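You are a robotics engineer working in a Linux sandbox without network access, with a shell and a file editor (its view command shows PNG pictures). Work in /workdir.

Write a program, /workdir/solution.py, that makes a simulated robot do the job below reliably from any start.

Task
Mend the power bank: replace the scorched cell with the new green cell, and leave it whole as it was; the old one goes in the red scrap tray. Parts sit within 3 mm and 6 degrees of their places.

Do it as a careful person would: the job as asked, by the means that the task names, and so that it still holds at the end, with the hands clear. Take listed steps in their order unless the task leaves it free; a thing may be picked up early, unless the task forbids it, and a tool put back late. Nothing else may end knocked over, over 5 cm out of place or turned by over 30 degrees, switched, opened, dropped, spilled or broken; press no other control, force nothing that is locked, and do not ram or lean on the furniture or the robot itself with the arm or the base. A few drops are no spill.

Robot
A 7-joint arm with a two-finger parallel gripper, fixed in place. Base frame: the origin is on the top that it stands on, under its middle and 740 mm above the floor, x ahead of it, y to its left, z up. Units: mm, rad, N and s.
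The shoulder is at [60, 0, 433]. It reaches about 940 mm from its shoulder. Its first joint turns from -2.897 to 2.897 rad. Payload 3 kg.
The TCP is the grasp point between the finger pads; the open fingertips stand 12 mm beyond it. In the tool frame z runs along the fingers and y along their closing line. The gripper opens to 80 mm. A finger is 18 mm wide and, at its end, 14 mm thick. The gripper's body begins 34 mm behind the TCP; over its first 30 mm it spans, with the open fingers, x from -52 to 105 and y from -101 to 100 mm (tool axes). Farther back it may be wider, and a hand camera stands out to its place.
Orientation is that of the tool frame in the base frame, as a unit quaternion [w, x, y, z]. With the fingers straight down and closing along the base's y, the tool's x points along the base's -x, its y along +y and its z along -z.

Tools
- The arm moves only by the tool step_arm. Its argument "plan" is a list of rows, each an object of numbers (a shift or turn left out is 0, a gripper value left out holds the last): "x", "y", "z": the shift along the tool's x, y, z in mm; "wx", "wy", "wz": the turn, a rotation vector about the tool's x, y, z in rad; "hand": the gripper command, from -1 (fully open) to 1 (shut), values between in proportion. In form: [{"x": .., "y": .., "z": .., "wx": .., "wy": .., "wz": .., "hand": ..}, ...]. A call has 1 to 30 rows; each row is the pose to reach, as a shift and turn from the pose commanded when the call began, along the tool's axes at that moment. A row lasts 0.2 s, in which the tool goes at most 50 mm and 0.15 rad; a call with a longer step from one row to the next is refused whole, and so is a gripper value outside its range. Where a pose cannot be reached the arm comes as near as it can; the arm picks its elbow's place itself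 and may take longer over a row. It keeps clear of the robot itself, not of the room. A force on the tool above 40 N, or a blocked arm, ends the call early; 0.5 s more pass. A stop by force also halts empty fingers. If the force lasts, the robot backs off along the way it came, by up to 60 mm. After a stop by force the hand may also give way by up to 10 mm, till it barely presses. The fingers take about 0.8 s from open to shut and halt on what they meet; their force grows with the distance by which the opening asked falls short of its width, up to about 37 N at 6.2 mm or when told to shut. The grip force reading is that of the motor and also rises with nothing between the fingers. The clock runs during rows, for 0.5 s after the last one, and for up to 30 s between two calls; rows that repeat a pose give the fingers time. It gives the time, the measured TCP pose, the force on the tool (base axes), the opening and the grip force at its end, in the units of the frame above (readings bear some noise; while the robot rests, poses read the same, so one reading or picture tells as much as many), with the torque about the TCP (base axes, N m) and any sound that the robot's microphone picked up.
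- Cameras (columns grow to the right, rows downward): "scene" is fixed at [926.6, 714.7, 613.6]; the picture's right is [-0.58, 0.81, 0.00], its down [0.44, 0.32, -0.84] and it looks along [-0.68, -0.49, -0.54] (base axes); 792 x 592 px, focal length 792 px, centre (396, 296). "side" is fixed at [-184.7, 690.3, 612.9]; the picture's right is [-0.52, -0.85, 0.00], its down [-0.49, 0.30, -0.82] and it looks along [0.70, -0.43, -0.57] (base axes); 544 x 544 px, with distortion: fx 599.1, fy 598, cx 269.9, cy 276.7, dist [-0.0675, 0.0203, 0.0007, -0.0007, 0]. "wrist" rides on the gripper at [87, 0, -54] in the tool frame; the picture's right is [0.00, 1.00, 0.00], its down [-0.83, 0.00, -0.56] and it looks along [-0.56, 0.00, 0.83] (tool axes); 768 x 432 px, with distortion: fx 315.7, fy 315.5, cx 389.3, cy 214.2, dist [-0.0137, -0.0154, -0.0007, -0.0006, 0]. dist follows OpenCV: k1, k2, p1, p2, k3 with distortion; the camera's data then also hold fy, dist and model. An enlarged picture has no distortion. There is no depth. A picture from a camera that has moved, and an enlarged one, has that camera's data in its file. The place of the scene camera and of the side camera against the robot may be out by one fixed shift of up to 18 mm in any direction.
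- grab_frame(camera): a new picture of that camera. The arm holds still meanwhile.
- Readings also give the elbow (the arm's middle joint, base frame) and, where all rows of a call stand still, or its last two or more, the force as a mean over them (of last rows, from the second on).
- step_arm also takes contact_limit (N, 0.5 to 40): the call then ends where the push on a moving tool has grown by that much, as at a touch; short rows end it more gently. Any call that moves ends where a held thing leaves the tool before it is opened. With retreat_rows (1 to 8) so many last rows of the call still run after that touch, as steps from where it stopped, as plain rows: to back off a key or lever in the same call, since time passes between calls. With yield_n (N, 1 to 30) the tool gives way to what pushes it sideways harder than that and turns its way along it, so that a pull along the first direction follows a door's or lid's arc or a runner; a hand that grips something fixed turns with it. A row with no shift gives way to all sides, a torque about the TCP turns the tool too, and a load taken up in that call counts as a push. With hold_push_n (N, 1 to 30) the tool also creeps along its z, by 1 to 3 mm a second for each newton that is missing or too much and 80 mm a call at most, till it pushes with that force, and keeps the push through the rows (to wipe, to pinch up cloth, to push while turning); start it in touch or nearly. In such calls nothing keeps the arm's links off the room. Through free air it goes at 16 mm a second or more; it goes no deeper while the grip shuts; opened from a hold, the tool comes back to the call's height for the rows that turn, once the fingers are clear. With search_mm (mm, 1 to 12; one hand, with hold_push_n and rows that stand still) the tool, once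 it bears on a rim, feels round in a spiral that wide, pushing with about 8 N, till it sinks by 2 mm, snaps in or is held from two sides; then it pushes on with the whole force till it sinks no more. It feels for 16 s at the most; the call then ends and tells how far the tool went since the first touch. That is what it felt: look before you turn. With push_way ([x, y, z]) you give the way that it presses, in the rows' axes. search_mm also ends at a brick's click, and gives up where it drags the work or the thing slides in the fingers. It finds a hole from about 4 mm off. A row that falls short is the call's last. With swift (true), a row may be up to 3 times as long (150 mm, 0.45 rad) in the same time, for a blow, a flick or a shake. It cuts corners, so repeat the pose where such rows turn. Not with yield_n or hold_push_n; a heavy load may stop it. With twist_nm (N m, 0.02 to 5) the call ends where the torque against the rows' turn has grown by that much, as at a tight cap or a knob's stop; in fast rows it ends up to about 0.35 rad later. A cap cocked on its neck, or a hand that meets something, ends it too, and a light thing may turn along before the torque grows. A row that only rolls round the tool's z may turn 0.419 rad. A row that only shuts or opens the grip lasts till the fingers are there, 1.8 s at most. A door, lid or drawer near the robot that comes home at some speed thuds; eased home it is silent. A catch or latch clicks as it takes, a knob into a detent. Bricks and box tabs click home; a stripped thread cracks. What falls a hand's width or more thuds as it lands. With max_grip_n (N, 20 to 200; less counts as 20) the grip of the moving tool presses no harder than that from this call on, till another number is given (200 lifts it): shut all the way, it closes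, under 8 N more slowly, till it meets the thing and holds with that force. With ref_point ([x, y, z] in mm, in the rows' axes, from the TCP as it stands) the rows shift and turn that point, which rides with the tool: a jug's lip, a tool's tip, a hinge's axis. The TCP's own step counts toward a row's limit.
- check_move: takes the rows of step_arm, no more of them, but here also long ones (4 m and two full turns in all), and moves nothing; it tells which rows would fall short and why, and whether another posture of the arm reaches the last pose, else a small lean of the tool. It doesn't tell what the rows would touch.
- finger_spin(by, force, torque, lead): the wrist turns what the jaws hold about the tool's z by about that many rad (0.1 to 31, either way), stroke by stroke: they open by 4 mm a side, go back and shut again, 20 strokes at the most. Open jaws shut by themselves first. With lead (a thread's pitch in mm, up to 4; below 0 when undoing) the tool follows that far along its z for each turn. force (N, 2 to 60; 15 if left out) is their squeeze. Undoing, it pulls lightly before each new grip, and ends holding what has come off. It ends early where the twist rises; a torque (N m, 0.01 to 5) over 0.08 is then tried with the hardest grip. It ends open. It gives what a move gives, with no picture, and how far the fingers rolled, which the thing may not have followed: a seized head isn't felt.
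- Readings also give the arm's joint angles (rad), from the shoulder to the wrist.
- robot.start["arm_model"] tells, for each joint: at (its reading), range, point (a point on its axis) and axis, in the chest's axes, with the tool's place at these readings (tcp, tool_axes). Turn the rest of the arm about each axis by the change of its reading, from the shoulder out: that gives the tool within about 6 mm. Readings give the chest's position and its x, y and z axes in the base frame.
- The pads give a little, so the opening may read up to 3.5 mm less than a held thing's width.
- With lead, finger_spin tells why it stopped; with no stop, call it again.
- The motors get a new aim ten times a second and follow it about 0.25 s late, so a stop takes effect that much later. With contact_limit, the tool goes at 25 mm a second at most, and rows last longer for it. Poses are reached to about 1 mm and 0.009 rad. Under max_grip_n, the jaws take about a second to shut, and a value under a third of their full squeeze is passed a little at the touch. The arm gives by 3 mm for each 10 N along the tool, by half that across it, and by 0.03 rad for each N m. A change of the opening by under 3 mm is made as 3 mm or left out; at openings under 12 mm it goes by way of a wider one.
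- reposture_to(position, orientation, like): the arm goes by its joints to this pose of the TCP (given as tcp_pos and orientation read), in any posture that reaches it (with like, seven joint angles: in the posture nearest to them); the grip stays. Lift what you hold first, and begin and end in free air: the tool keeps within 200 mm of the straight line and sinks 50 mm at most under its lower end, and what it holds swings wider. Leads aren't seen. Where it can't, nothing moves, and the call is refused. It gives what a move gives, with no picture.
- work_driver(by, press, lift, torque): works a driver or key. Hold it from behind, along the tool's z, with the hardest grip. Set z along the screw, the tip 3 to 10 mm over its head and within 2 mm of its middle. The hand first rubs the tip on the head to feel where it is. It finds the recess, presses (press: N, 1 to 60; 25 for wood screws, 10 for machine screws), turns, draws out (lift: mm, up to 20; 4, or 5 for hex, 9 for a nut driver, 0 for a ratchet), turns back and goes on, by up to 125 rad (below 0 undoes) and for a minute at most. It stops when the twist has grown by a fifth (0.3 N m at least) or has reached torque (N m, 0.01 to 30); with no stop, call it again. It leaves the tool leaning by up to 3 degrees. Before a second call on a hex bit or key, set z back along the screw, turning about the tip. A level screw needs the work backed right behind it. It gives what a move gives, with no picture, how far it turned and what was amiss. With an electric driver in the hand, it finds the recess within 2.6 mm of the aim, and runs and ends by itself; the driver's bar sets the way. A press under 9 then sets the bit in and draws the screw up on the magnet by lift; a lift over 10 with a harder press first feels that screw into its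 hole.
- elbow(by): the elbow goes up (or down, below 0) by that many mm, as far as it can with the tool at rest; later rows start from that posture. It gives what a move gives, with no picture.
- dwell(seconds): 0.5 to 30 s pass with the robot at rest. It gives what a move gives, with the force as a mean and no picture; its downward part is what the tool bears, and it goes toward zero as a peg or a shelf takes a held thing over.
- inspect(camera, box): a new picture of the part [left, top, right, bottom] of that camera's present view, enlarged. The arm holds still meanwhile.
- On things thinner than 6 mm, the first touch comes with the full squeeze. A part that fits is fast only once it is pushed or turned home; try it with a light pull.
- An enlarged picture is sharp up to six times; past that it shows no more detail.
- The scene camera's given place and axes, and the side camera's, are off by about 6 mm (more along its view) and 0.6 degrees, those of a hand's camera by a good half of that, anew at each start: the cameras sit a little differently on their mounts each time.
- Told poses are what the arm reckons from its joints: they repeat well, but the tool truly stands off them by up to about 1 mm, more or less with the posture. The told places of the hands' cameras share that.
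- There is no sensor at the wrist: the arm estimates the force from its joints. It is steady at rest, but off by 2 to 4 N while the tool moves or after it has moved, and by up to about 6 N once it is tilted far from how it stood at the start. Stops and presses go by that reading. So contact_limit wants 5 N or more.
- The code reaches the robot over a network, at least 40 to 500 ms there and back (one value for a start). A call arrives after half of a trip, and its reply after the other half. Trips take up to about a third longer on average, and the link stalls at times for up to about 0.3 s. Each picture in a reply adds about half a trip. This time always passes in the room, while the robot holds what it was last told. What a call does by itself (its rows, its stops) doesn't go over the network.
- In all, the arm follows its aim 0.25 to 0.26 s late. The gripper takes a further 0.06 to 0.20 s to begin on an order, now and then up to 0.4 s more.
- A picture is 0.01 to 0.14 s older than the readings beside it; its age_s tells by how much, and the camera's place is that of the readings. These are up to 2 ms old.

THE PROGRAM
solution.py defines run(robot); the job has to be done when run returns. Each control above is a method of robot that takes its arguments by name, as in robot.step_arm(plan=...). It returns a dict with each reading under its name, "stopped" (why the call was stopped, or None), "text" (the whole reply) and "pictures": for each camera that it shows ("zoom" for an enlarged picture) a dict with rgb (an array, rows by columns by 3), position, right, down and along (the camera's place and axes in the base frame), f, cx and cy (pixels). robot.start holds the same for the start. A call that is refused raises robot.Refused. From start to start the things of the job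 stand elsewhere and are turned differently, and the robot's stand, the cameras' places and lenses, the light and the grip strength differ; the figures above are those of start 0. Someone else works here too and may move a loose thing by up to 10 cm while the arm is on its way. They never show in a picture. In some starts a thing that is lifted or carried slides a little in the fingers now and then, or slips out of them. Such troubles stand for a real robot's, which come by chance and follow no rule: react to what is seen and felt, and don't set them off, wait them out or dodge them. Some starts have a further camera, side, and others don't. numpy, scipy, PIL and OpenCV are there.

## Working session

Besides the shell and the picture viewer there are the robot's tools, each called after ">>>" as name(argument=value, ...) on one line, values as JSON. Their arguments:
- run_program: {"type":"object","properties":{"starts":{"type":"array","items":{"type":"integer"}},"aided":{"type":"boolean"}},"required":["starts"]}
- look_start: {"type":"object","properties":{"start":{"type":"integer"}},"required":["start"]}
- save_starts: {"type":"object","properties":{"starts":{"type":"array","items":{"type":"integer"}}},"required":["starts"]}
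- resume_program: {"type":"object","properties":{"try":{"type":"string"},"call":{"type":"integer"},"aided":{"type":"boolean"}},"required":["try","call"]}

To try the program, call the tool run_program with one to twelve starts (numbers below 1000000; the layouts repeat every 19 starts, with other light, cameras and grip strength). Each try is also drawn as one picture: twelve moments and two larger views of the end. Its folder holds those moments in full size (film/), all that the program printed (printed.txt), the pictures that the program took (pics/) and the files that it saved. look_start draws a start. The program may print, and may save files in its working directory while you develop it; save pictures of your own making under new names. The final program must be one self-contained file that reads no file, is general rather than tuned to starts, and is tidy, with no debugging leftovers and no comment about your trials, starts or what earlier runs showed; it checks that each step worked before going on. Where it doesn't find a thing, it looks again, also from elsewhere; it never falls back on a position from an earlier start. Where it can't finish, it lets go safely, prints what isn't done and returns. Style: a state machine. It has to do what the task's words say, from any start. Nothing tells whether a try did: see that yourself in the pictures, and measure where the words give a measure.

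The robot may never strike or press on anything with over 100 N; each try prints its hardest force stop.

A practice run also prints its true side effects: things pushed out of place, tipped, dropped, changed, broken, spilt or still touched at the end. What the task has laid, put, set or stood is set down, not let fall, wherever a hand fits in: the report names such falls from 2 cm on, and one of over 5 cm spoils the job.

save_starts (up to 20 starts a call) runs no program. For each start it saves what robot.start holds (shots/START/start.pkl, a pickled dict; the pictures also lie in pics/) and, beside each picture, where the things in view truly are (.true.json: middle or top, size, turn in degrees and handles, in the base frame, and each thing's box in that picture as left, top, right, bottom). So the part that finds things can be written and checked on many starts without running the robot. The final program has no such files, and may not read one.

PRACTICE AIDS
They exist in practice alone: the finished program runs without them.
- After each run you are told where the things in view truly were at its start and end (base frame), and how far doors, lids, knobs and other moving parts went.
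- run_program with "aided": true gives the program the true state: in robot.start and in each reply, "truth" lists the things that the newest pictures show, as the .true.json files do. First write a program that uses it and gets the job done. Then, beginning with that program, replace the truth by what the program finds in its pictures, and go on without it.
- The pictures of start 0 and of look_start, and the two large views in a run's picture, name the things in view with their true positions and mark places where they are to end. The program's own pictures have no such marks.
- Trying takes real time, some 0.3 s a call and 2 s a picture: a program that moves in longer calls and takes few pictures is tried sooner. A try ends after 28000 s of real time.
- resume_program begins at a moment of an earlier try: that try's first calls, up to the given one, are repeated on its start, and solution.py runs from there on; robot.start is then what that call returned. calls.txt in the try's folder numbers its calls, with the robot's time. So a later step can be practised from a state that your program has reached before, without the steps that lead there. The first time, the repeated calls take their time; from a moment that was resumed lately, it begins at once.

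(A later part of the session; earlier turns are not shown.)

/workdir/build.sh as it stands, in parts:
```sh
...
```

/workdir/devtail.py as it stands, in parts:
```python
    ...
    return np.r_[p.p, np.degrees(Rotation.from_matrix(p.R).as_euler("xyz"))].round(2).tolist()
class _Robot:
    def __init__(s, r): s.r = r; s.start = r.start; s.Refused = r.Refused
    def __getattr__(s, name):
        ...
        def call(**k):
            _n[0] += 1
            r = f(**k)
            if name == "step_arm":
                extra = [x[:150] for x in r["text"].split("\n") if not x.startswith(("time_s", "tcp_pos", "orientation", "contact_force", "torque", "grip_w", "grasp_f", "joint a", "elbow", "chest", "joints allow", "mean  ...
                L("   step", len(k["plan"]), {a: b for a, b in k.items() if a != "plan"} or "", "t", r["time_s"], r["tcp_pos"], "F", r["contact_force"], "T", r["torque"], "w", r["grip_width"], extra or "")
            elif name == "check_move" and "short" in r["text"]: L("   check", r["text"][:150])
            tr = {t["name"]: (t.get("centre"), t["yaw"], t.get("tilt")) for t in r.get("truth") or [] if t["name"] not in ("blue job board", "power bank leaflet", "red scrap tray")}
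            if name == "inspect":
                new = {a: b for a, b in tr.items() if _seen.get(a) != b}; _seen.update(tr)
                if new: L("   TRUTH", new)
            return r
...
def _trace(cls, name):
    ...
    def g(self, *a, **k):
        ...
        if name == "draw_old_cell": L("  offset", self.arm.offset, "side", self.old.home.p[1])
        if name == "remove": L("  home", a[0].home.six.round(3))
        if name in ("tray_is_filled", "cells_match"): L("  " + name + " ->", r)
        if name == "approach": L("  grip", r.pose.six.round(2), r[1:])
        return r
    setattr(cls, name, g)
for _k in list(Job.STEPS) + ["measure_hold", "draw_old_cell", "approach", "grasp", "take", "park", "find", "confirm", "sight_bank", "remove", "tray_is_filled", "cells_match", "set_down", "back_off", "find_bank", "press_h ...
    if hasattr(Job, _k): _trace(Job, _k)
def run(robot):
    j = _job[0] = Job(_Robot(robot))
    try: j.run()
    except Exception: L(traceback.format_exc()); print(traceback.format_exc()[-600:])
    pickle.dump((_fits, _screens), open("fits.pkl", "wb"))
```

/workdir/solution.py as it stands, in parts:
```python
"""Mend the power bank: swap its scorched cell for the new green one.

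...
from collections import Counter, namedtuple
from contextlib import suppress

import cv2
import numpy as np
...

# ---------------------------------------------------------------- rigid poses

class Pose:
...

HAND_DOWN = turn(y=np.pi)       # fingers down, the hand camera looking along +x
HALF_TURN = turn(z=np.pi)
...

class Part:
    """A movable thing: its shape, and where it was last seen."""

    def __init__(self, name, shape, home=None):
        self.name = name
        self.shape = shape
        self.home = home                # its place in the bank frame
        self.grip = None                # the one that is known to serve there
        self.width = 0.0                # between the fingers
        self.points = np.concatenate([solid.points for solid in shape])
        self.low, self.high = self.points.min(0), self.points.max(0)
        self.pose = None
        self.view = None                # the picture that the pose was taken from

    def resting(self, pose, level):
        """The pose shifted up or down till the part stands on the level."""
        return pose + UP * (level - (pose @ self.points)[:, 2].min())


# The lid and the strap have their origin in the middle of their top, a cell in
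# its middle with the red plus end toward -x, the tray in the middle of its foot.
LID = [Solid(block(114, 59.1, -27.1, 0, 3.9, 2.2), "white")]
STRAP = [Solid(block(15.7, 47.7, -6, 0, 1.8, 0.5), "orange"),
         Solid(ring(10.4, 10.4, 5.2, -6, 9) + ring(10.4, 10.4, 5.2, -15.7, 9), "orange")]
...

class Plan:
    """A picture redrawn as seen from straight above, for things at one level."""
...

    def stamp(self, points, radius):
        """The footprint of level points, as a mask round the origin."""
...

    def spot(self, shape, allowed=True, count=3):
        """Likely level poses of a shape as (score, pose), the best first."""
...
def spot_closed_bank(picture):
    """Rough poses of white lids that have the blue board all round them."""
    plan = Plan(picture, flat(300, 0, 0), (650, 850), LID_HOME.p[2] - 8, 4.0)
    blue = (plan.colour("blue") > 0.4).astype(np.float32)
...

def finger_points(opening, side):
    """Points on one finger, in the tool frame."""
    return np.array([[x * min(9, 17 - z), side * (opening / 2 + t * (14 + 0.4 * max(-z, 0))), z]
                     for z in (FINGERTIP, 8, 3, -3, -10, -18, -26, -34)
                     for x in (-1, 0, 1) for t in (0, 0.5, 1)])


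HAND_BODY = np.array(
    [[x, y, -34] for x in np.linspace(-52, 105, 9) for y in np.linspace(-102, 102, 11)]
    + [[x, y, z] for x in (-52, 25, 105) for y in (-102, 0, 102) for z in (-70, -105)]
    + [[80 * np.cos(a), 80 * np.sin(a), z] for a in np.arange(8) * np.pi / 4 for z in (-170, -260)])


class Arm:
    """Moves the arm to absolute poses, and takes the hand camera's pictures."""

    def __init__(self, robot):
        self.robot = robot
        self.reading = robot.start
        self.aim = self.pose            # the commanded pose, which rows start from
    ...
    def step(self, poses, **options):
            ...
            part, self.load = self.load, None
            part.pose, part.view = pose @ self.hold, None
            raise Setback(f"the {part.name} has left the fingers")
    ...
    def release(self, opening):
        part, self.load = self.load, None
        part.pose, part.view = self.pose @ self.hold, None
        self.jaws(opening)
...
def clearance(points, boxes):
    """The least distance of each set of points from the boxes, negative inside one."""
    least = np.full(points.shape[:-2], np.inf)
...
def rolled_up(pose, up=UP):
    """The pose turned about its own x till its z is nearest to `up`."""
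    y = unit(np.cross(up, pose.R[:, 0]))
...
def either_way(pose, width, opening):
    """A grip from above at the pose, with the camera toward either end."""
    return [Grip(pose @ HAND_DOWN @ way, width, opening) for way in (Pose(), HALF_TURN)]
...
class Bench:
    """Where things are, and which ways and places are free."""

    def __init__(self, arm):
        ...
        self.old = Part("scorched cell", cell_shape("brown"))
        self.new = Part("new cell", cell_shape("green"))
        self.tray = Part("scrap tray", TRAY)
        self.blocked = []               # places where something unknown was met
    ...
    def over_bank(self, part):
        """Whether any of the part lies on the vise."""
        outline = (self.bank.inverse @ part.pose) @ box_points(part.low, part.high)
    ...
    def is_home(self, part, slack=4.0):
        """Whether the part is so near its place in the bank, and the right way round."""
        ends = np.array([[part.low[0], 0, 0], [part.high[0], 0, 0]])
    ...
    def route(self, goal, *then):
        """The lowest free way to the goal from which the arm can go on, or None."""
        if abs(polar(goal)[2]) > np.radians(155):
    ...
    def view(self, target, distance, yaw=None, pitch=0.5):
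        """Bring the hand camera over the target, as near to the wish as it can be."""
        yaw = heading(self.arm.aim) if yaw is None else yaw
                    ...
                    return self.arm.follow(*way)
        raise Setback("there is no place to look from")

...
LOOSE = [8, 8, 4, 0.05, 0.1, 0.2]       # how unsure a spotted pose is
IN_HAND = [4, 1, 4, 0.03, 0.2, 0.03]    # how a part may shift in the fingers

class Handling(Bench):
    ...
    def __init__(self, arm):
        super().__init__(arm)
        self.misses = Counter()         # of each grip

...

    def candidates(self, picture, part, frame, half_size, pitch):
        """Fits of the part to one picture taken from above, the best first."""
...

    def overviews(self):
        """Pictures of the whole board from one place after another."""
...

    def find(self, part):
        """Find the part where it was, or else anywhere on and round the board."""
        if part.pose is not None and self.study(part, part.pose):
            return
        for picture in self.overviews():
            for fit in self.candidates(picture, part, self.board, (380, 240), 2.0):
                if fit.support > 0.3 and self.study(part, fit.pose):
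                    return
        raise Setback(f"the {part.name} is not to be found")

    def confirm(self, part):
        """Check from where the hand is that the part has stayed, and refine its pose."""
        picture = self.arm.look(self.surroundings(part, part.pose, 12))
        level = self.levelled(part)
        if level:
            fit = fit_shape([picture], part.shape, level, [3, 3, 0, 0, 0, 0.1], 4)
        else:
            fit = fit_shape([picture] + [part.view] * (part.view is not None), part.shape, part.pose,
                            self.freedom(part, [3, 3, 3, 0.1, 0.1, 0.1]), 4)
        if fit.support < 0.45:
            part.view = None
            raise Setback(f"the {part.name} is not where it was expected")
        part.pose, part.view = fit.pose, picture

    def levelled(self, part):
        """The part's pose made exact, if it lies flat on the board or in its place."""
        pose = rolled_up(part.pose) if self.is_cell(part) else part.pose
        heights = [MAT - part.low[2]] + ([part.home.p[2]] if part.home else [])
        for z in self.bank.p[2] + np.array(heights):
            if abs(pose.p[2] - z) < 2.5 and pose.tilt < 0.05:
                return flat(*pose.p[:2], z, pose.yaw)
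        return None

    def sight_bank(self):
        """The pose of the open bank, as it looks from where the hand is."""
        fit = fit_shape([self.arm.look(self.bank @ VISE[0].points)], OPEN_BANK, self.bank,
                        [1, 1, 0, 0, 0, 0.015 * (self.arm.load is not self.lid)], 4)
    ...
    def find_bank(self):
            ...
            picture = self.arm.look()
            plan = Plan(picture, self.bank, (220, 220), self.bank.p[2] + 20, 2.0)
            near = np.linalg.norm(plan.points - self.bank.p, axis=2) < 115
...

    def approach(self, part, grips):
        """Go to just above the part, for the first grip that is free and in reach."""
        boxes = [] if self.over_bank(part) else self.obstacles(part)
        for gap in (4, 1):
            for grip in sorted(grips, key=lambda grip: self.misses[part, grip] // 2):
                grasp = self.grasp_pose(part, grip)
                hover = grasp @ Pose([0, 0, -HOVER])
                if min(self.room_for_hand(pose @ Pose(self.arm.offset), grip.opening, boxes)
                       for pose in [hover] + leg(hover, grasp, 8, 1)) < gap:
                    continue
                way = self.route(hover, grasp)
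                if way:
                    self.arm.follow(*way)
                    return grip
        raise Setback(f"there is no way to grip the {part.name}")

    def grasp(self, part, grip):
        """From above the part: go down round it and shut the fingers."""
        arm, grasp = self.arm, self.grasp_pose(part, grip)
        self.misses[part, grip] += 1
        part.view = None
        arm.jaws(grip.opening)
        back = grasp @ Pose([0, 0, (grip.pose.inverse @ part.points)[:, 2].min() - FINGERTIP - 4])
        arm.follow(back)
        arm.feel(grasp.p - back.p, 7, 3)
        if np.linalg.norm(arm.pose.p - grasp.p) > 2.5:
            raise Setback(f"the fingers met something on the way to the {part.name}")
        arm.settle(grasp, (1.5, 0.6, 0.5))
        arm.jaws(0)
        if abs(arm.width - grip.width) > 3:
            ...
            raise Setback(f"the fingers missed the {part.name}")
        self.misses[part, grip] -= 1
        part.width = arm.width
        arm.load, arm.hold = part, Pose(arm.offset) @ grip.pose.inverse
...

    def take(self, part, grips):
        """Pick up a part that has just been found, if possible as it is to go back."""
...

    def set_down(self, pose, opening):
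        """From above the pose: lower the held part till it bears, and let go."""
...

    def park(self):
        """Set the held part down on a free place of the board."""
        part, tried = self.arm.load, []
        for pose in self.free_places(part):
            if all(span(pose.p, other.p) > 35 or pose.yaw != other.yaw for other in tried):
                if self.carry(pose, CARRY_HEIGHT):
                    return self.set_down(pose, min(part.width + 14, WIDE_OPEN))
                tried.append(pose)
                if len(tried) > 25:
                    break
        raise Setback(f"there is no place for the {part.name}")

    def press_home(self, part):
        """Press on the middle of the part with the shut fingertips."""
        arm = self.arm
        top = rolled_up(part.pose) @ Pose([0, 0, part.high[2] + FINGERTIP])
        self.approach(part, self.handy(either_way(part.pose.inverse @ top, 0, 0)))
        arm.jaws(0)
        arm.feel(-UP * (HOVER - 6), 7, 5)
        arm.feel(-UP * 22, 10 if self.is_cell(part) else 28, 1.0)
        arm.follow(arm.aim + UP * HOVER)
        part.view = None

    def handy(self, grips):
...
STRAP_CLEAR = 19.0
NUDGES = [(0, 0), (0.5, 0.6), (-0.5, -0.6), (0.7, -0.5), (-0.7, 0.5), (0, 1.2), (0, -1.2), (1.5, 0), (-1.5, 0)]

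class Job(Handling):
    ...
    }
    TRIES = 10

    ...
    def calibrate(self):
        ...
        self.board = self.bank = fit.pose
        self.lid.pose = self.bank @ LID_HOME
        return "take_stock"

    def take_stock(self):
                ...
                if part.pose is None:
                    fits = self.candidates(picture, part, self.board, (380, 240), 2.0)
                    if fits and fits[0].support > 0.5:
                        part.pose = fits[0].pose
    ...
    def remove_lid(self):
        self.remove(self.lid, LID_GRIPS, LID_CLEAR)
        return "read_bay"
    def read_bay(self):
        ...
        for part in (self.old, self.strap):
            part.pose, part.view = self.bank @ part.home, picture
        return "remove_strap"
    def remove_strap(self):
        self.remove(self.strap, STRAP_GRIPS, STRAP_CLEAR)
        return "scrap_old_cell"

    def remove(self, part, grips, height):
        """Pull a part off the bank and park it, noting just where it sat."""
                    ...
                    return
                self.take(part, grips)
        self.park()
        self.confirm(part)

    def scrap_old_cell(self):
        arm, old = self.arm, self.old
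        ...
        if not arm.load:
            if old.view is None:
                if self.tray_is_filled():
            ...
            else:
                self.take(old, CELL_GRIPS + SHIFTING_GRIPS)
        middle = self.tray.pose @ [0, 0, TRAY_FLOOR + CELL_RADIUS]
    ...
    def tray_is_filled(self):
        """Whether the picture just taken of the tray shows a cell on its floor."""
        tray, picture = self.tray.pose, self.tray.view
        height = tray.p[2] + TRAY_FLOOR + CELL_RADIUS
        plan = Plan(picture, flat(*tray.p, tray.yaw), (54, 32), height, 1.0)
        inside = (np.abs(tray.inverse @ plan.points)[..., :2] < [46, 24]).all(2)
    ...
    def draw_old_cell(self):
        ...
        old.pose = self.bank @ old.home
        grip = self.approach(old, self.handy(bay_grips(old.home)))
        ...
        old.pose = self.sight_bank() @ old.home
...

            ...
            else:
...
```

View /workdir/tmp/m.png

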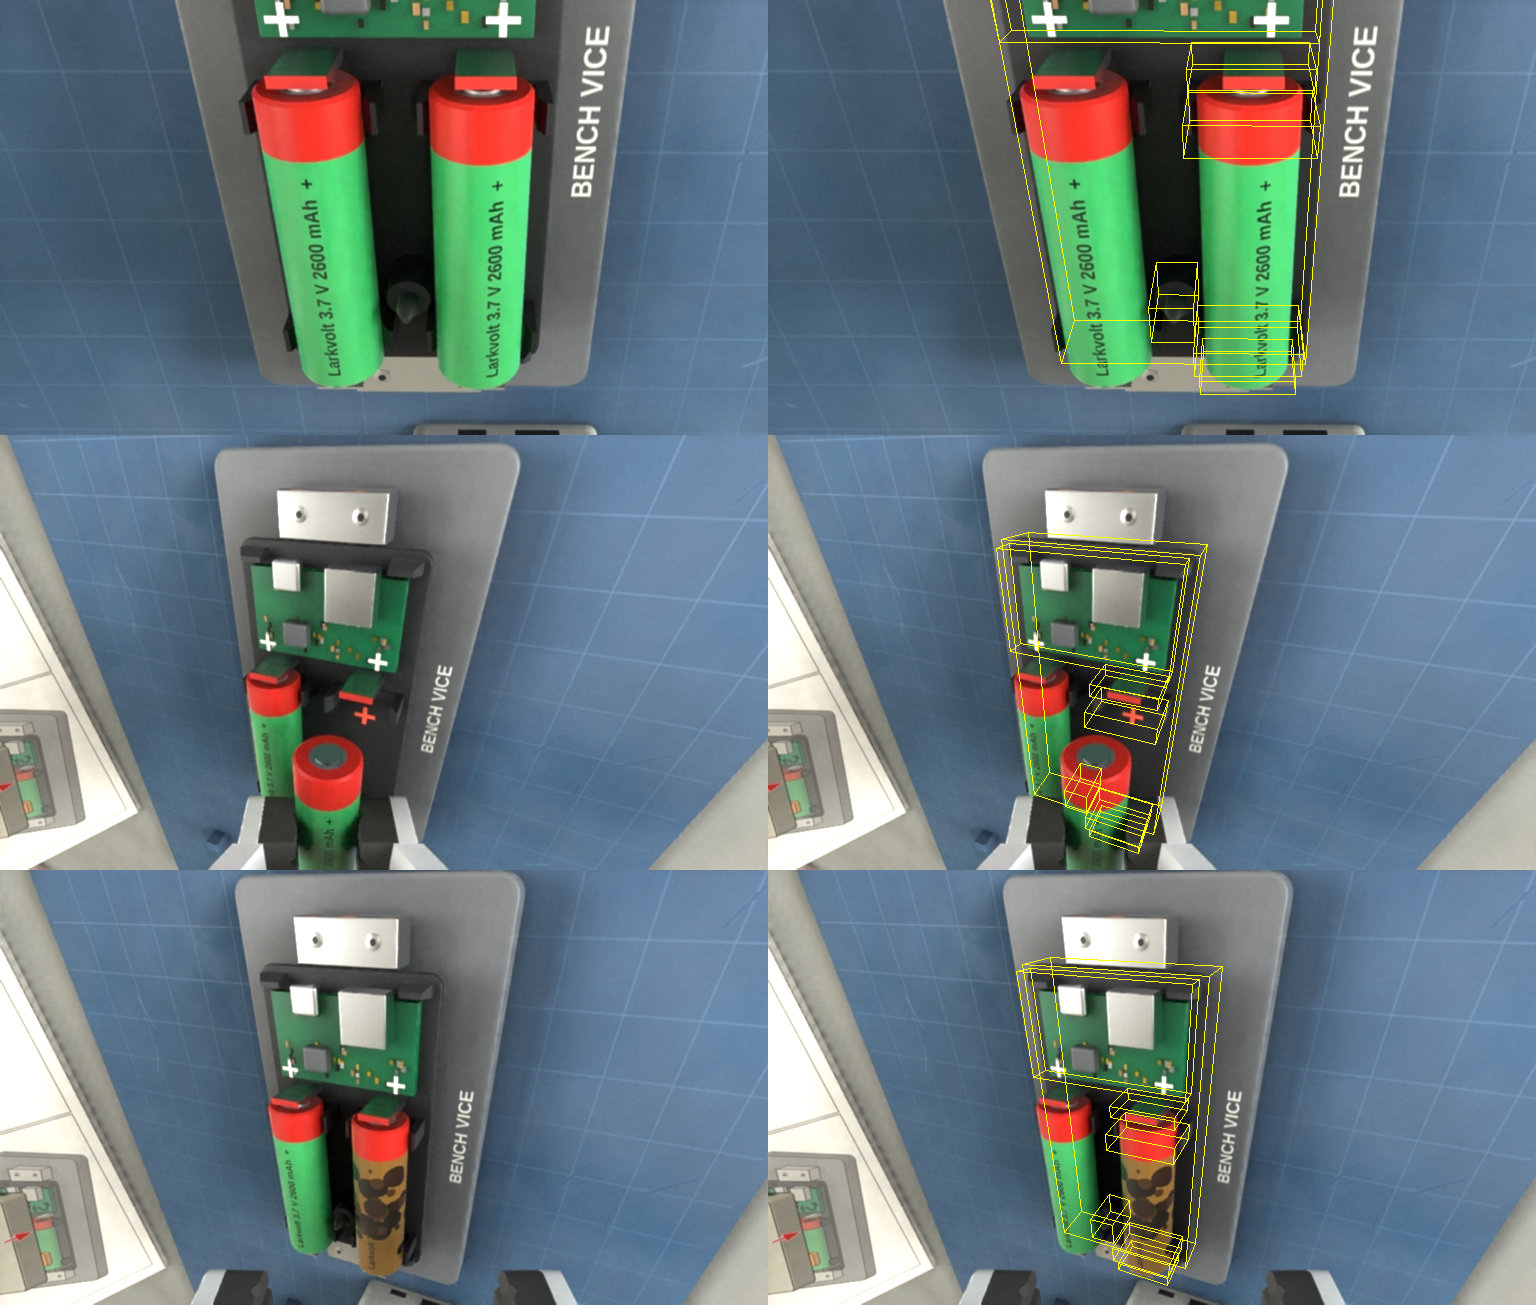

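```bash
cd /workdir && cp -r src tmp/src_021 && python3 - <<'EOF'
exec(open('ed.py').read())

# ---- shapes
between(B,'class Part:','# The lid and the strap have','''class Part:
    """A movable thing: its shape, how it may lie and be gripped, and where it was last seen."""

    def __init__(self, name, shape, grips=(), toppled=(), home=None):
        self.name = name
        self.shape = shape
        self.grips = sorted(grips, key=lambda grip: grip.cost)
        self.postures = [Pose(), *toppled]
        self.home = home                # its place in the bank frame
        self.grip = None                # the one that is known to serve there
        self.width = 0.0                # between the fingers
        self.points = np.concatenate([solid.points for solid in shape])
        self.low, self.high = self.points.min(0), self.points.max(0)
        self.middle = (self.low + self.high) / 2
        self.pose = None
        self.views = []                 # the pictures that the pose was taken from

    def resting(self, pose, level):
        """The pose shifted up or down till the part stands on the level."""
        return pose + UP * (level - (pose @ self.points)[:, 2].min())


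''')

# ---- vision
between(V,'class Plan:','    def stamp(','''def has_colours(picture, shape, pose):
    """Whether each piece of the shape shows its colour well inside its outline."""
    for solid in shape:
        if solid.colour and not solid.faint:
            points = pose @ (0.6 * solid.points + 0.4 * solid.points.mean(0))
            values = picture.sample(picture.colour(solid.colour), picture.project(points))
            if np.percentile(values, 75) < 0.4:
                return False
    return True


class Plan:
    """Pictures redrawn as seen from straight above, for things at one level."""

    def __init__(self, pictures, frame, half_size, level, pitch):
        self.frame, self.pitch = frame, pitch
        xs, ys = np.meshgrid(*(np.arange(-half, half, pitch) for half in half_size))
        self.points = frame.at_height(level) @ np.dstack([xs, ys, 0 * xs])
        self.sources = [(picture, picture.project(self.points),
                         picture.shows(self.points.reshape(-1, 3)).reshape(xs.shape))
                        for picture in pictures]

    def colour(self, name):
        return np.mean([picture.sample(picture.colour(name), pixels) * seen
                        for picture, pixels, seen in self.sources], 0)

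''')
sub(V,'def spot(self, shape, allowed=True, count=3):','def spot(self, shape, allowed, count=4):')
sub(V,'plan = Plan(picture, flat(300, 0, 0)','plan = Plan([picture], flat(300, 0, 0)')

# ---- arm
between(D,'def finger_points','class Arm:','''def finger_points(opening, side):
    """Points on one finger, in the tool frame."""
    return np.array([[x, side * (opening / 2 + t * (14 + 0.4 * max(-z, 0))), z]
                     for z in (FINGERTIP, 5, -2, -10, -18, -26, -34)
                     for x in (-9, 0, 9) for t in (0, 0.5, 1)])


def both_fingers(opening):
    return np.r_[finger_points(opening, 1), finger_points(opening, -1)]


HAND_BODY = np.array(
    [[x, y, -34] for x in np.linspace(-52, 80, 8) for y in np.linspace(-102, 102, 23)]
    + [[105, y, -58] for y in np.linspace(-102, 102, 11)]
    + [[x, y, z] for x in (-52, 25, 105) for y in (-102, 0, 102) for z in (-70, -105)]
    + [[80 * np.cos(a), 80 * np.sin(a), z] for a in np.arange(8) * np.pi / 4 for z in (-170, -260)])


''')
sub(D,'part.pose, part.view = pose @ self.hold, None','part.pose, part.views = pose @ self.hold, []')
sub(D,'part.pose, part.view = self.pose @ self.hold, None','part.pose, part.views = self.pose @ self.hold, []')
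EOF
cat > src/e_bench.py <<'EOF'


# ---------------------------------------------------------------------- grips

# The tool's pose in the part's frame; the grip of least cost is the one to prefer.
Grip = namedtuple("Grip", "pose width opening cost")


def either_way(pose, width, opening, cost=0.0):
    """A grip from above at the pose, with the camera toward either end."""
    return [Grip(pose @ HAND_DOWN @ way, width, opening, cost) for way in (Pose(), HALF_TURN)]


def lid_grips():
    for x, z, opening in product((0, 18, -18, 38, -38), (-10, 1), (74, 65)):
        cost = abs(x) / 50 + (z + 10) / 8 + (74 - opening) / 10
        yield from either_way(Pose([x, 0, z]), 58.6, opening, cost)


def strap_grips():
    """By its ends or across it, and from aslant so as to right it when it has toppled."""
    for opening in (60, 53):
        yield from either_way(Pose([0, 0, 3.6]), 47.0, opening, (60 - opening) / 10)
    for y in (0, 13, -13):
        yield from either_way(flat(0, y, 4.5, np.pi / 2), 14.5, 25, 1.5 + abs(y) / 13)
    for side, pitch, (x, z) in product((1, -1), np.arange(0.2, 3.2, 0.07), [(2.5, 9), (7.5, 10.5)]):
        pose = Pose([0, 0, -3]) @ turn(y=side * pitch) @ Pose([side * x, 0, z])
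        yield from either_way(pose, 47.0, 56, 2 + 2 * pitch + x / 5)
    for pitch in (np.pi / 2, -np.pi / 2):
        pose = Pose([0, 0, -7.85]) @ turn(y=pitch) @ flat(0, 0, 7, np.pi / 2)
        yield from either_way(pose, 14.5, 25, 8)


# A finger is thicker than the gap between the cells, so in the bank a cell is
# held with the hand leaning outward and the tips just past the cell's middle.
CELL_RADIUS = 9.2
CELL_WIDTH = 17.0
BAY_LEAN = np.radians(22)
BAY_OPENING = 22.5
BAY_DEPTH = 2.7
BAY_GRIP_X = -4.0                       # between the clips and the strap's post


def lean(seat):
    return turn(x=-np.sign(seat.p[1]) * BAY_LEAN)


def bay_grips(seat):
    pose = lean(seat) @ Pose([BAY_GRIP_X, 0, FINGERTIP - BAY_DEPTH])
    return either_way(pose, CELL_WIDTH, BAY_OPENING, 1.5)


def cell_grips():
    """Grips that suit the bank, then others to shift a cell that leaves no room for those."""
    for roll, opening in [(0, 32), (0, 25), (0.12, 25), (-0.12, 25), (0.21, 24), (-0.21, 24)]:
        for x in (0, 4, -5):
            pose = turn(x=roll) @ Pose([BAY_GRIP_X + x, 0, FINGERTIP - 5 + 12 * abs(roll)])
            cost = 2 * abs(roll) + (32 - opening + abs(x)) / 20
            yield from either_way(pose, CELL_WIDTH, opening, cost)
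    for seat in SEATS:
        yield from bay_grips(seat)
    for pitch in (0, 0.35, -0.35):
        slant = turn(y=pitch) @ Pose([0, 0, FINGERTIP - 4])
        for x in (0, 11, -11, 20, -20):
            yield from either_way(Pose([x, 0, 0]) @ slant, CELL_WIDTH, 26, 3.5 + abs(x) / 40 + abs(pitch))
        for y in (0, 5, -5):
            yield from either_way(flat(0, y, 0, np.pi / 2) @ slant, 64.0, 74, 4 + abs(y) / 10 + abs(pitch))


# ------------------------------------------------------------------ the bench

Box = namedtuple("Box", "frame low high rounding", defaults=[0.0])

BOARD = Box(Pose(), (-260, -165, -500), (260, 135, MAT))
FIXTURES = (
    [Box(Pose([x, y, 0]), (-4, -14, 0), (4, 14, 15)) for x in (-192, -148.5) for y in (9.5, -46.5, -102.5)]
    + [Box(Pose([165.5, y, 0]), (-6, -6, 0), (6, 6, 18)) for y in (-96, -63)])
LEAFLET_ZONE = Box(Pose([0, -172, 0]) @ turn(x=0.58), (-340, -300, -50), (340, 0, 350))
VISE_BOXES = [Box(Pose(), (x0, -y, 0), (x1, y, top)) for x0, x1, y, top in [
    (-80, 80, 45, 20), (-73, 73, 18, 34),                       # foot and jaws
    (-57, 57, 30, 36), (-56, -23, 27, 44),                      # case and circuit board
    (-20, -6, 27, 52), (39, 52, 27, 52), (26, 36, 5, 52)]]      # clips and post
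TRAY_WALLS = [Box(Pose(), (x0, y0, 0), (x1, y1, 26)) for x0, x1, y0, y1 in
              [(-58, -53, -35, 35), (53, 58, -35, 35), (-58, 58, -35, -31), (-58, 58, 31, 35)]]
TRAY_FLOOR = 4.0
TRAVEL_FLOOR = 40.0                     # above whatever may lie on the board
BLIND_FLOOR = 300.0                     # above whatever may stand on the table


def placed(boxes, pose):
    return [box._replace(frame=pose @ box.frame) for box in boxes]


def clearance(points, boxes):
    """The least distance of each set of points from the boxes, negative inside one."""
    least = np.full(points.shape[:-2], np.inf)
    columns = points.reshape(-1, 3).T
    for box in boxes:
        low, high = np.array([box.low, box.high], float)[..., None]
        local = box.frame.R.T @ (columns - box.frame.p[:, None])
        outside = np.abs(local - (low + high) / 2) - (high - low) / 2
        distance = np.sqrt((np.maximum(outside, 0) ** 2).sum(0)) + np.minimum(outside.max(0), 0)
        least = np.minimum(least, distance.reshape(points.shape[:-1]).min(-1) - box.rounding)
    return least


def rolled_up(pose, up=UP):
    """The pose turned about its own x till its z is nearest to `up`."""
    y = unit(np.cross(up, pose.R[:, 0]))
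    return Pose(pose.p, np.c_[pose.R[:, 0], y, np.cross(pose.R[:, 0], y)])


def headroom(tool, opening):
    """How high the lowest point of the hand is."""
    return (tool @ np.r_[HAND_BODY, both_fingers(opening)])[:, 2].min()


class Bench:
    """Where things are, and which ways and places are free."""

    def __init__(self, arm):
        self.arm = arm
        self.board = None
        self.bank = None
        leaning = [turn(y=0.35), turn(y=-0.35)]
        askew = [turn(x=0.45), turn(x=-0.45)]
        fallen = [turn(y=1.45), turn(y=-1.45), turn(y=np.pi)]
        self.lid = Part("lid", LID, lid_grips(), leaning + askew, LID_HOME)
        self.strap = Part("strap", STRAP, strap_grips(), fallen + askew, STRAP_HOME)
        self.old = Part("scorched cell", cell_shape("brown"), cell_grips(), leaning)
        self.new = Part("new cell", cell_shape("green"), cell_grips(), leaning)
        self.tray = Part("scrap tray", TRAY)
        self.blocked = []               # places where something unknown was met

    def is_cell(self, part):
        return part in (self.old, self.new)

    def sound_cells(self):
        """The poses of the bank's cells that are not known to be scorched."""
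        return [self.bank @ seat for seat in SEATS if seat is not self.new.home]

    def obstacles(self, target=None):
        """Boxes round all that is known, but for the part to be gripped and the load."""
        if self.board is None:
            return []
        boxes = placed(FIXTURES + [LEAFLET_ZONE], self.board) + placed(VISE_BOXES, self.bank)
        boxes += [Box(pose, (-25, 0, 0), (25, 0, 0), CELL_RADIUS) for pose in self.sound_cells()]
        for part in (self.lid, self.strap, self.old, self.new, self.tray):
            if part.pose is None or part in (target, self.arm.load):
                continue
            if part is self.tray and target and span(target.pose.p, part.pose.p) < 60:
                boxes += placed(TRAY_WALLS, part.pose)
            else:
                boxes.append(Box(part.pose, part.low, part.high))
        return boxes

    def over_bank(self, part):
        """Whether any of the part lies on the vise."""
        outline = (self.bank.inverse @ part.pose) @ box_points(part.low, part.high)
        return clearance(outline * [1, 1, 0], VISE_BOXES[:1]) < 2

    def is_home(self, part, slack=4.0):
        """Whether the part is so near its place in the bank, and the right way round."""
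        local = (self.bank @ part.home).inverse @ part.pose
        if self.is_cell(part):
            local = rolled_up(local)
        elif part is self.strap and local.R[0, 0] < 0:
            local = local @ HALF_TURN
        corners = box_points(part.low, part.high, 200)
        return np.linalg.norm(local @ corners - corners, axis=1).max() < slack

    def hand_points(self):
        points = [HAND_BODY, both_fingers(self.arm.width)]
        if self.arm.load:
            points.append(self.arm.hold @ box_points(self.arm.load.low, self.arm.load.high))
        return np.concatenate(points)

    def room_for_hand(self, tools, opening, boxes):
        """The least gap round the fingers at these tool poses, or None where the hand can't be.

        The hand's body and the ground are known with a margin, so their gaps count thrice.
        """
        fingers, body = (np.concatenate([tool @ points for tool in tools])
                         for points in (both_fingers(opening), HAND_BODY))
        hand = np.r_[fingers, body]
        rest = min(clearance(body, boxes), clearance(hand, placed([BOARD], self.board)),
                   hand[:, 2].min() - self.board.p[2])
        return min(clearance(fingers, boxes), 3 * rest) if rest > 0.3 else None

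    def route(self, goal, *then):
        """The lowest free way to the goal from which the arm can go on, or None."""
        if abs(polar(goal)[2]) > np.radians(155):
            return None
        start, hand, boxes = self.arm.aim, self.hand_points(), self.obstacles()
        floor, checks = BLIND_FLOOR if self.board is None else TRAVEL_FLOOR, 0
        for height in np.arange(min(start.p[2], goal.p[2]), 420, 8):
            a = start.at_height(max(start.p[2], height))
            for b in [goal, goal.at_height(height)] if height > goal.p[2] else [goal]:
                swept = np.concatenate([pose @ hand for pose in [a] + leg(a, b, 15, 0.15)])
                if swept[:, 2].min() < floor or clearance(swept, boxes) < 7:
                    continue
                way = ([a] if height > start.p[2] else []) + ([goal] if b is goal else [b, goal])
                if self.arm.can_follow(way + list(then)):
                    return way
                checks += 1
                if checks > 1:
                    return None
        return None

    def view(self, target, distance, yaw=None, pitch=0.5):
        """Bring the hand camera over the target, as near to the wish as it can be."""
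        yaw = heading(self.arm.aim) if yaw is None else yaw
        hand, boxes, options = self.hand_points(), self.obstacles(), []
        for swing, nod, farther in product(np.arange(-5, 7) * np.pi / 6, (0, -0.25, 0.25, -0.5), (0, 50)):
            pose = self.arm.vantage(target, distance + farther, yaw + swing, pitch + nod)
            radius, _, twist = polar(pose @ Pose([0, 0, -210]))
            strain = 3 * max(abs(twist) - 2.1, 0) + max(290 - radius, radius - 700, 0) / 25
            options.append((abs(swing) + 4 * abs(nod) + farther / 40 + strain, pose))
        for pose in cheapest_first(options)[:40]:
            points = pose @ hand
            if points[:, 2].min() > TRAVEL_FLOOR and clearance(points, boxes) > 15:
                way = self.route(pose)
                if way:
                    return self.arm.follow(*way)
        raise Setback("there is no place to look from")

    def set_down_postures(self, part):
        """The held part as upright as the hand can set it on level 0, and as it will then lie."""
        tool = self.arm.hold.inverse
        tilts = sorted(np.outer([1, -1], [0, 0.1, 0.2, 0.3, *np.arange(1.57, 3.2, 0.1)]).flat, key=abs)
        tilt = max(tilts, key=lambda tilt: min(
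            headroom(part.resting(turn(y=tilt), 0) @ tool, part.width + 14), 1))
        return (part.resting(turn(y=angle), 0) for angle in (tilt, tilt - wrap(tilt, np.pi / 2)))

    def free_places(self, part):
        """Where the held part can be set down, each with the tool's pose to take it up again."""
        boxes = self.obstacles() + self.blocked
        if part is not self.new and self.new.pose is not None:
            boxes.append(Box(self.new.pose, (-50, -35, -9), (50, 35, 9)))
        posture, lying = self.set_down_postures(part)
        grip = next((grip for grip in [part.grip, *part.grips]
                     if grip and headroom(lying @ grip.pose, grip.opening) > 1.5), part.grips[0])
        tools = posture @ self.arm.hold.inverse, lying @ grip.pose
        outline = lying @ box_points(part.low, part.high, 12)
        bodies = [(outline, 1), (tools[0] @ both_fingers(min(part.width + 14, WIDE_OPEN)), 1),
                  (tools[1] @ both_fingers(grip.opening), 1), *((tool @ HAND_BODY, 3) for tool in tools)]
        options = []
        for yaw in np.arange(-3, 5) * np.pi / 4:
            spots = np.array(list(product(range(-240, 241, 12), range(-120, 121, 12), [MAT])))
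            there = spots[:, None] + turn(z=yaw) @ outline
            inside = (there > np.add(BOARD.low, 8)) & (there < np.add(BOARD.high, -8))
            gaps = np.where(inside[..., :2].all((1, 2)), 22.0, 0.0)
            for points, weight in bodies:
                spots, gaps = spots[gaps > 5], gaps[gaps > 5]
                there = self.board @ (spots[:, None] + turn(z=yaw) @ points)
                gaps = np.minimum(gaps, weight * clearance(there, boxes))
            for spot, gap in zip(spots[gaps > 5], gaps[gaps > 5]):
                place = self.board @ flat(*spot, yaw)
                if all(radius > 270 and abs(twist) < 2.6
                       for radius, _, twist in (polar(place @ tool) for tool in tools)):
                    far = span(place.p, self.bank.p) + 0.3 * span(place.p, self.arm.aim.p)
                    near_edge = max(-30 - spot[1], spot[1] - 70, 0)
                    options.append((far + 2 * near_edge + 40 * abs(yaw) - 7 * gap,
                                    (place @ posture, place @ tools[1])))
        return cheapest_first(options)
EOF
python3 - <<'EOF'
exec(open('/workdir/ed.py').read())
sub(A,'from contextlib import suppress\n','from contextlib import suppress\nfrom itertools import product\n')
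sub(A,'''HAND_DOWN = turn''','''def cheapest_first(options):
    """The choices of (cost, choice) pairs."""
    return [choice for _, choice in sorted(options, key=lambda option: option[0])]


HAND_DOWN = turn''')

between(J,'    def candidates(','    def overviews(','''    def candidates(self, pictures, part, frame, half_size, pitch):
        """Fits of the part to pictures, the best first. It may have fallen on other things."""
        spots = []
        for rise in [0] if part is self.tray else range(0, 61, 12):
            level = self.board.p[2] + MAT + part.middle[2] - part.low[2] + rise
            plan = Plan(pictures, frame, half_size, level, pitch)
            base, limits = (self.board, (380, 240)) if rise < 30 else (self.bank, (110, 80))
            local = base.inverse @ plan.points
            allowed = (np.abs(local[..., :2]) < limits).all(2) & (local[..., 1] > -185)
            spots += [(-score, pose) for score, pose in plan.spot(part.shape, allowed)]
        fits, tried = [], []
        for spot in cheapest_first(spots):
            sight = unit(spot.p - pictures[0].camera.p)
            if all(np.linalg.norm(np.cross(sight, spot.p - other)) > 12 for other in tried):
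                tried.append(spot.p)
                for posture in part.postures:
                    fit = fit_shape(pictures, part.shape, spot @ posture @ Pose(-part.middle),
                                    self.freedom(part, FALLEN), 8)
                    if self.may_be(part, fit.pose, pictures[0]):
                        fits.append(fit)
            if len(tried) == 5 or any(fit.support > 0.8 for fit in fits):
                break
        return sorted(fits, key=lambda fit: -fit.support)

    def may_be(self, part, pose, picture):
        """Rules out poses under the table, other colours, and the bank's sound cell."""
        twins = self.sound_cells() if part is self.new else []
        return ((pose @ part.points)[:, 2].min() > self.board.p[2] - 12
                and has_colours(picture, part.shape, pose)
                and all(np.linalg.norm(twin.p - pose.p) > 12 for twin in twins))

    def study(self, part, guess):
        """Look closely at where the part should be, if need be from two sides.

        Tells whether it is there or near by.
        """
        arm, distance = self.arm, 130 + part.high[0] + 30 * bool(self.arm.load)
        self.view(guess.p, distance)
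        views = [arm.look(self.surroundings(part, guess, 30))]
        fit = fit_shape(views, part.shape, guess, self.freedom(part, LOOSE))
        if not (fit.support > 0.75 and self.levelled(part, fit.pose)
                and self.may_be(part, fit.pose, views[0])):
            views = [arm.look()]
            aside = heading(arm.aim) - np.sign(polar(arm.aim)[2]) * np.pi / 2
            self.view(guess.p, distance, aside, 0.1)
            views.append(arm.look())
            fits = self.candidates(views, part, flat(*guess.p), (130, 130), 1.5)
            if not fits or fits[0].support < 0.45:
                return False
            fit = fits[0]
        pose = self.levelled(part, fit.pose) or fit.pose
        if not self.is_cell(part) and pose.R[:, 0] @ (part.pose or guess).R[:, 0] < 0:
            pose = pose @ HALF_TURN
        part.pose, part.views = (part is self.lid and face_lid(views[0], pose)) or pose, views
        return True

''')
between(J,'    def find(self, part):','    def sight_bank(','''    def find(self, part):
        """Find the part where it was, or else anywhere on and round the board."""
        if part.pose is not None and self.study(part, part.pose):
            return
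        for picture in self.overviews():
            for fit in self.candidates([picture], part, self.board, (380, 240), 2.0)[:1]:
                if fit.support > 0.3 and self.study(part, fit.pose):
                    return
        raise Setback(f"the {part.name} is not to be found")

    def confirm(self, part):
        """Check from where the hand is that the part has stayed, and refine its pose."""
        views = [self.arm.look(self.surroundings(part, part.pose, 12))]
        level = self.levelled(part, part.pose)
        if level:
            fit = fit_shape(views, part.shape, level, [3, 3, 0, 0, 0, 0.1], 4)
        else:
            views += part.views[:2]
            fit = fit_shape(views, part.shape, part.pose, self.freedom(part, [3, 3, 3, 0.1, 0.1, 0.1]), 4)
        if fit.support < 0.4:
            part.views = []
            raise Setback(f"the {part.name} is not where it was expected")
        part.pose, part.views = fit.pose, views

    def levelled(self, part, pose):
        """The pose made exact, if the part lies flat on the board or in its place; else None."""
        pose = rolled_up(pose) if self.is_cell(part) else pose
        heights = [MAT - part.low[2]]
        if part.home and span(pose.p, (self.bank @ part.home).p) < 5:
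            heights.append(part.home.p[2])
        for z in self.bank.p[2] + np.array(heights):
            if abs(pose.p[2] - z) < 2.5 and pose.tilt < 0.05:
                return flat(*pose.p[:2], z, pose.yaw)
        return None

''')
sub(J,'plan = Plan(picture, self.bank, (220, 220)','plan = Plan([picture], self.bank, (220, 220)')
sub(J,'''IN_HAND = [''','''FALLEN = [8, 8, 8, 0.3, 0.3, 0.2]       # and that of a part that may have fallen
IN_HAND = [''')
sub(J,'self.misses = Counter()         # of each grip','self.misses = Counter()         # for each part, and for each of its grips')
between(J,'    def approach(','        arm.jaws(grip.opening)\n        back','''    def approach(self, part, grips):
        """Go to just above the part, for the best grip that is free and in reach."""
        arm, boxes, options = self.arm, self.obstacles(part), []
        for grip in grips:
            grasp = self.grasp_pose(part, grip)
            if grasp.R[2, 2] > -0.65:
                continue
            hover = grasp @ Pose([0, 0, -HOVER])
            hover += UP * max(TRAVEL_FLOOR + 2 - headroom(hover, arm.width), 0)
            tools = [pose @ Pose(arm.offset) for pose in [hover] + leg(hover, grasp, 8, 1)]
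            gap = self.room_for_hand(tools, grip.opening, boxes)
            if gap is not None and gap > (-8 if self.over_bank(part) else 0.5):
                risk = max(4 - gap, 0) * (1 + self.misses[part]) + 3 * self.misses[part, grip]
                reversal = bool(part.grip) and grip.pose.R[0, 0] * part.grip.pose.R[0, 0] < 0
                cost = grip.cost + risk + 0.9 * reversal + 0.1 * abs(polar(grasp)[2])
                options.append((cost, (grip, hover, grasp)))
        for grip, hover, grasp in cheapest_first(options):
            way = self.route(hover, grasp)
            if way:
                arm.follow(*way)
                return grip
        raise Setback(f"there is no way to grip the {part.name}")

    def grasp(self, part, grip):
        """From above the part: go down round it and shut the fingers."""
        arm, grasp = self.arm, self.grasp_pose(part, grip)
        self.misses.update([part, (part, grip)])
        part.views = []
''')
sub(J,'        self.misses[part, grip] -= 1\n','        self.misses.subtract([part, (part, grip)])\n')
between(J,'    def take(self','    def set_down(','''    def take(self, part):
        """Pick up a part that has just been found."""
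        grip = self.approach(part, part.grips)
        self.confirm(part)
        lowest = (part.pose @ part.points)[:, 2].min()
        self.grasp(part, grip)
        self.lift(max(TRAVEL_FLOOR + 3 - lowest, 18))

    def carry(self, pose, height, *then):
        """Bring the held part to so high over the pose. Tells whether there is a way."""
        tool = pose @ self.arm.hold.inverse
        way = self.route(tool + UP * height, tool, *then)
        if way:
            self.arm.follow(*way)
            self.measure_hold()
        return bool(way)

''')
between(J,'    def park(self):','\n# ----------------------------------------------------------------','''    def park(self):
        """Set the held part down on a free place of the board."""
        part, tried = self.arm.load, []
        for pose, regrasp in self.free_places(part):
            if all(span(pose.p, other.p) > 35 or pose.yaw != other.yaw for other in tried):
                if self.carry(pose, CARRY_HEIGHT, regrasp):
                    return self.set_down(pose, min(part.width + 14, WIDE_OPEN))
                tried.append(pose)
                if len(tried) > 40:
                    break
        raise Setback(f"there is no place for the {part.name}")

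    def press_home(self, part):
        """Press on the middle of the lid or strap with the shut fingertips."""
        arm = self.arm
        self.approach(part, either_way(Pose([0, 0, FINGERTIP]), 0, 0))
        arm.jaws(0)
        arm.feel(-UP * (HOVER - 6), 7, 5)
        arm.feel(-UP * 22, 28, 1.0)
        arm.follow(arm.aim + UP * HOVER)
        part.views = []

''')
sub(J,'NUDGES = [(0, 0), (0.5, 0.6), (-0.5, -0.6), (0.7, -0.5), (-0.7, 0.5), (0, 1.2), (0, -1.2), (1.5, 0), (-1.5, 0)]',
'''NUDGES = [(0, 0), (0.5, 0.6), (-0.5, -0.6), (0, 0), (0.7, -0.5), (-0.7, 0.5),
          (0, 1.2), (0, -1.2), (1.5, 0), (-1.5, 0)]''')
sub(J,'TRIES = 10','TRIES = 14')
sub(J,'''        self.lid.pose = self.bank @ LID_HOME
        return "take_stock"''','''        for part in (self.lid, self.strap):
            part.pose = self.bank @ part.home
        return "take_stock"''')
sub(J,'fits = self.candidates(picture, part, self.board, (380, 240), 2.0)\n                    if fits','fits = self.candidates([picture], part, self.board, (380, 240), 2.0)\n                    if fits')
sub(J,'self.remove(self.lid, LID_GRIPS, LID_CLEAR)','self.remove(self.lid, LID_CLEAR)')
sub(J,'self.remove(self.strap, STRAP_GRIPS, STRAP_CLEAR)','self.remove(self.strap, STRAP_CLEAR)')
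sub(J,'part.pose, part.view = self.bank @ part.home, picture','part.pose, part.views = self.bank @ part.home, [picture]')
between(J,'    def remove(self, part','    def scrap_old_cell','''    def remove(self, part, height):
        """Pull a part off the bank and park it."""
        if not self.arm.load:
            if not part.views:
                self.find(part)
            if self.is_home(part):
                self.pull_off(part, height)
            else:
                self.find_bank()
                self.find(part)
                if self.is_home(part):
                    raise Setback("the vise has been moved")
                if not self.over_bank(part):
                    return
                self.take(part)
        self.park()
        self.confirm(part)

    def pull_off(self, part, height):
        """Lift the lid or strap out of its catch, noting just where it sat."""
        arm = self.arm
        part.grip = self.approach(part, [grip for grip in part.grips if grip.cost == 0])
        self.confirm(part)
        self.grasp(part, part.grip)
        self.measure_hold()
        arm.offset[1] = arm.hold.p[1]
        seated = arm.pose @ arm.hold
        seated = seated @ Pose([(seated.inverse @ part.pose).p[0] / 2, 0, 0])
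        self.lift(height)
        home = self.sight_bank().inverse @ seated
        if np.linalg.norm(home.p - part.home.p) < 2.5 and home.tilt < 0.025:
            part.home = home

''')
sub(J,'if old.view is None:','if not old.views:')
sub(J,'self.take(old, CELL_GRIPS + SHIFTING_GRIPS)','self.take(old)')
sub(J,'tray, picture = self.tray.pose, self.tray.view\n','tray, picture = self.tray.pose, self.tray.views[0]\n')
sub(J,'plan = Plan(picture, flat(*tray.p','plan = Plan([picture], flat(*tray.p')
sub(J,'self.approach(old, self.handy(bay_grips(old.home)))','self.approach(old, bay_grips(old.home))')
sub(J,'max(CELL_GRIPS[:2],','max(self.new.grips[:2],')
between(J,'''            if self.is_home(new, 8):''','''        seat = new.home @''','''            if self.is_home(new, 8) and self.cells_match():
                return "fit_strap"
            self.take(new)
''')
sub(J,'self.refit(self.strap, STRAP_GRIPS, STRAP_CLEAR, 11)','self.refit(self.strap, STRAP_CLEAR, 11)')
sub(J,'self.refit(self.lid, LID_GRIPS, LID_CLEAR, 22)','self.refit(self.lid, LID_CLEAR, 22)')
sub(J,'def refit(self, part, grips, height, free):','def refit(self, part, height, free):')
sub(J,'''                self.take(part, grips)
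        if arm.load:
            if not self.carry(self.bank @ part.home, height):
                self.park()
                raise Setback("the bank is out of reach with this grip")''','''                self.take(part)
        if arm.load:
            if arm.hold.R[2, 2] > -0.97 or not self.carry(self.bank @ part.home, height):
                self.park()
                raise Setback(f"the {part.name} has to be gripped anew")''')
sub(J,'''                arm.follow(arm.pose.at_height(tool.p[2] + free))
''','''                arm.follow(arm.pose.at_height(tool.p[2] + free))
                self.measure_hold()
''')
sub(J,'self.old.view = None','self.old.views = []')
EOF
grep -n "\.view\b[^(]" src/*.py; ./build.sh; python3 -m pyflakes solution.py
```

```text
1611 solution.py
python3.13: No module named pyflakes
```

```bash
cd /workdir && python3 - <<'EOF'
exec(open('ed.py').read())
sub(T,'''            _n[0] += 1
            r = f(**k)
''','''            _n[0] += 1
            row = _drop_row(k) if name == "step_arm" else None
            if row is None: r = f(**k)
            else:
                arm = _job[0].arm; plan = [dict(q) for q in k["plan"][:row + 3]]
                plan += [dict(plan[-1]) for _ in range(row + 3 - len(plan))]
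                for q in plan[row:]: q["hand"] = float(1 - 2 * min(arm.width + 14, 80) / 80)
                f(plan=plan); r = dict(f(plan=[{"hand": 1.0}])); r["stopped"] = "injected"
                L("DROP", arm.load.name, "row", row, "of", len(k["plan"]))
''')
sub(T,'''class _Robot:''','''DROPS = {}; HAZARD = 0.05; SALT = 0; STOP_AFTER = None
_dropped = Counter(); _rng = [None]
def _drop_row(k):
    part = _job[0].arm.load
    if part is None or "contact_limit" in k or "hand" in k["plan"][0] or len(k["plan"]) < 2: return None
    if _dropped[part.name] >= DROPS.get(part.name, 0): return None
    moved = np.linalg.norm(np.diff([[0, 0, 0]] + [[q["x"], q["y"], q["z"]] for q in k["plan"]], axis=0), axis=1)
    for row, d in enumerate(moved):
        if d > 5 and _rng[0].random() < HAZARD * d / 20:
            _dropped[part.name] += 1
            return row
class _Robot:''')
sub(T,'''    j = _job[0] = Job(_Robot(robot))
''','''    j = _job[0] = Job(_Robot(robot))
    _rng[0] = np.random.default_rng([SALT, int(robot.start["pictures"]["wrist"]["rgb"].sum())])
''')
sub(T,'''L("  grip", r.pose.six.round(2), r[1:])''','''L("  grip", r.pose.six.round(2), np.round(r[1:], 2))
        if name == "find": L("  found", a[0].name, _six(a[0].pose))
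        if name == "carry": L("  carry ->", r, _six(a[0]))''')
sub(T,'''"press_home", "nudge"]''','''"press_home", "study", "carry", "drag"]''')
sub(T,'''if name == "remove": L("  home"''','''if name == "pull_off": L("  home"''')
sub(T,'''"sight_bank", "remove", ''','''"sight_bank", "pull_off", ''')
EOF
cat > drops.sh <<'EOF'
#!/bin/bash
# usage: drops.sh '{"lid":2}' hazard salt
cd /workdir; ./build.sh; echo "DROPS = $1; HAZARD = $2; SALT = $3" >> solution.py
EOF
chmod +x drops.sh; ./drops.sh '{"lid":1,"strap":2,"scorched cell":1,"new cell":1}' 0.15 1
```

```text
1632 solution.py
```

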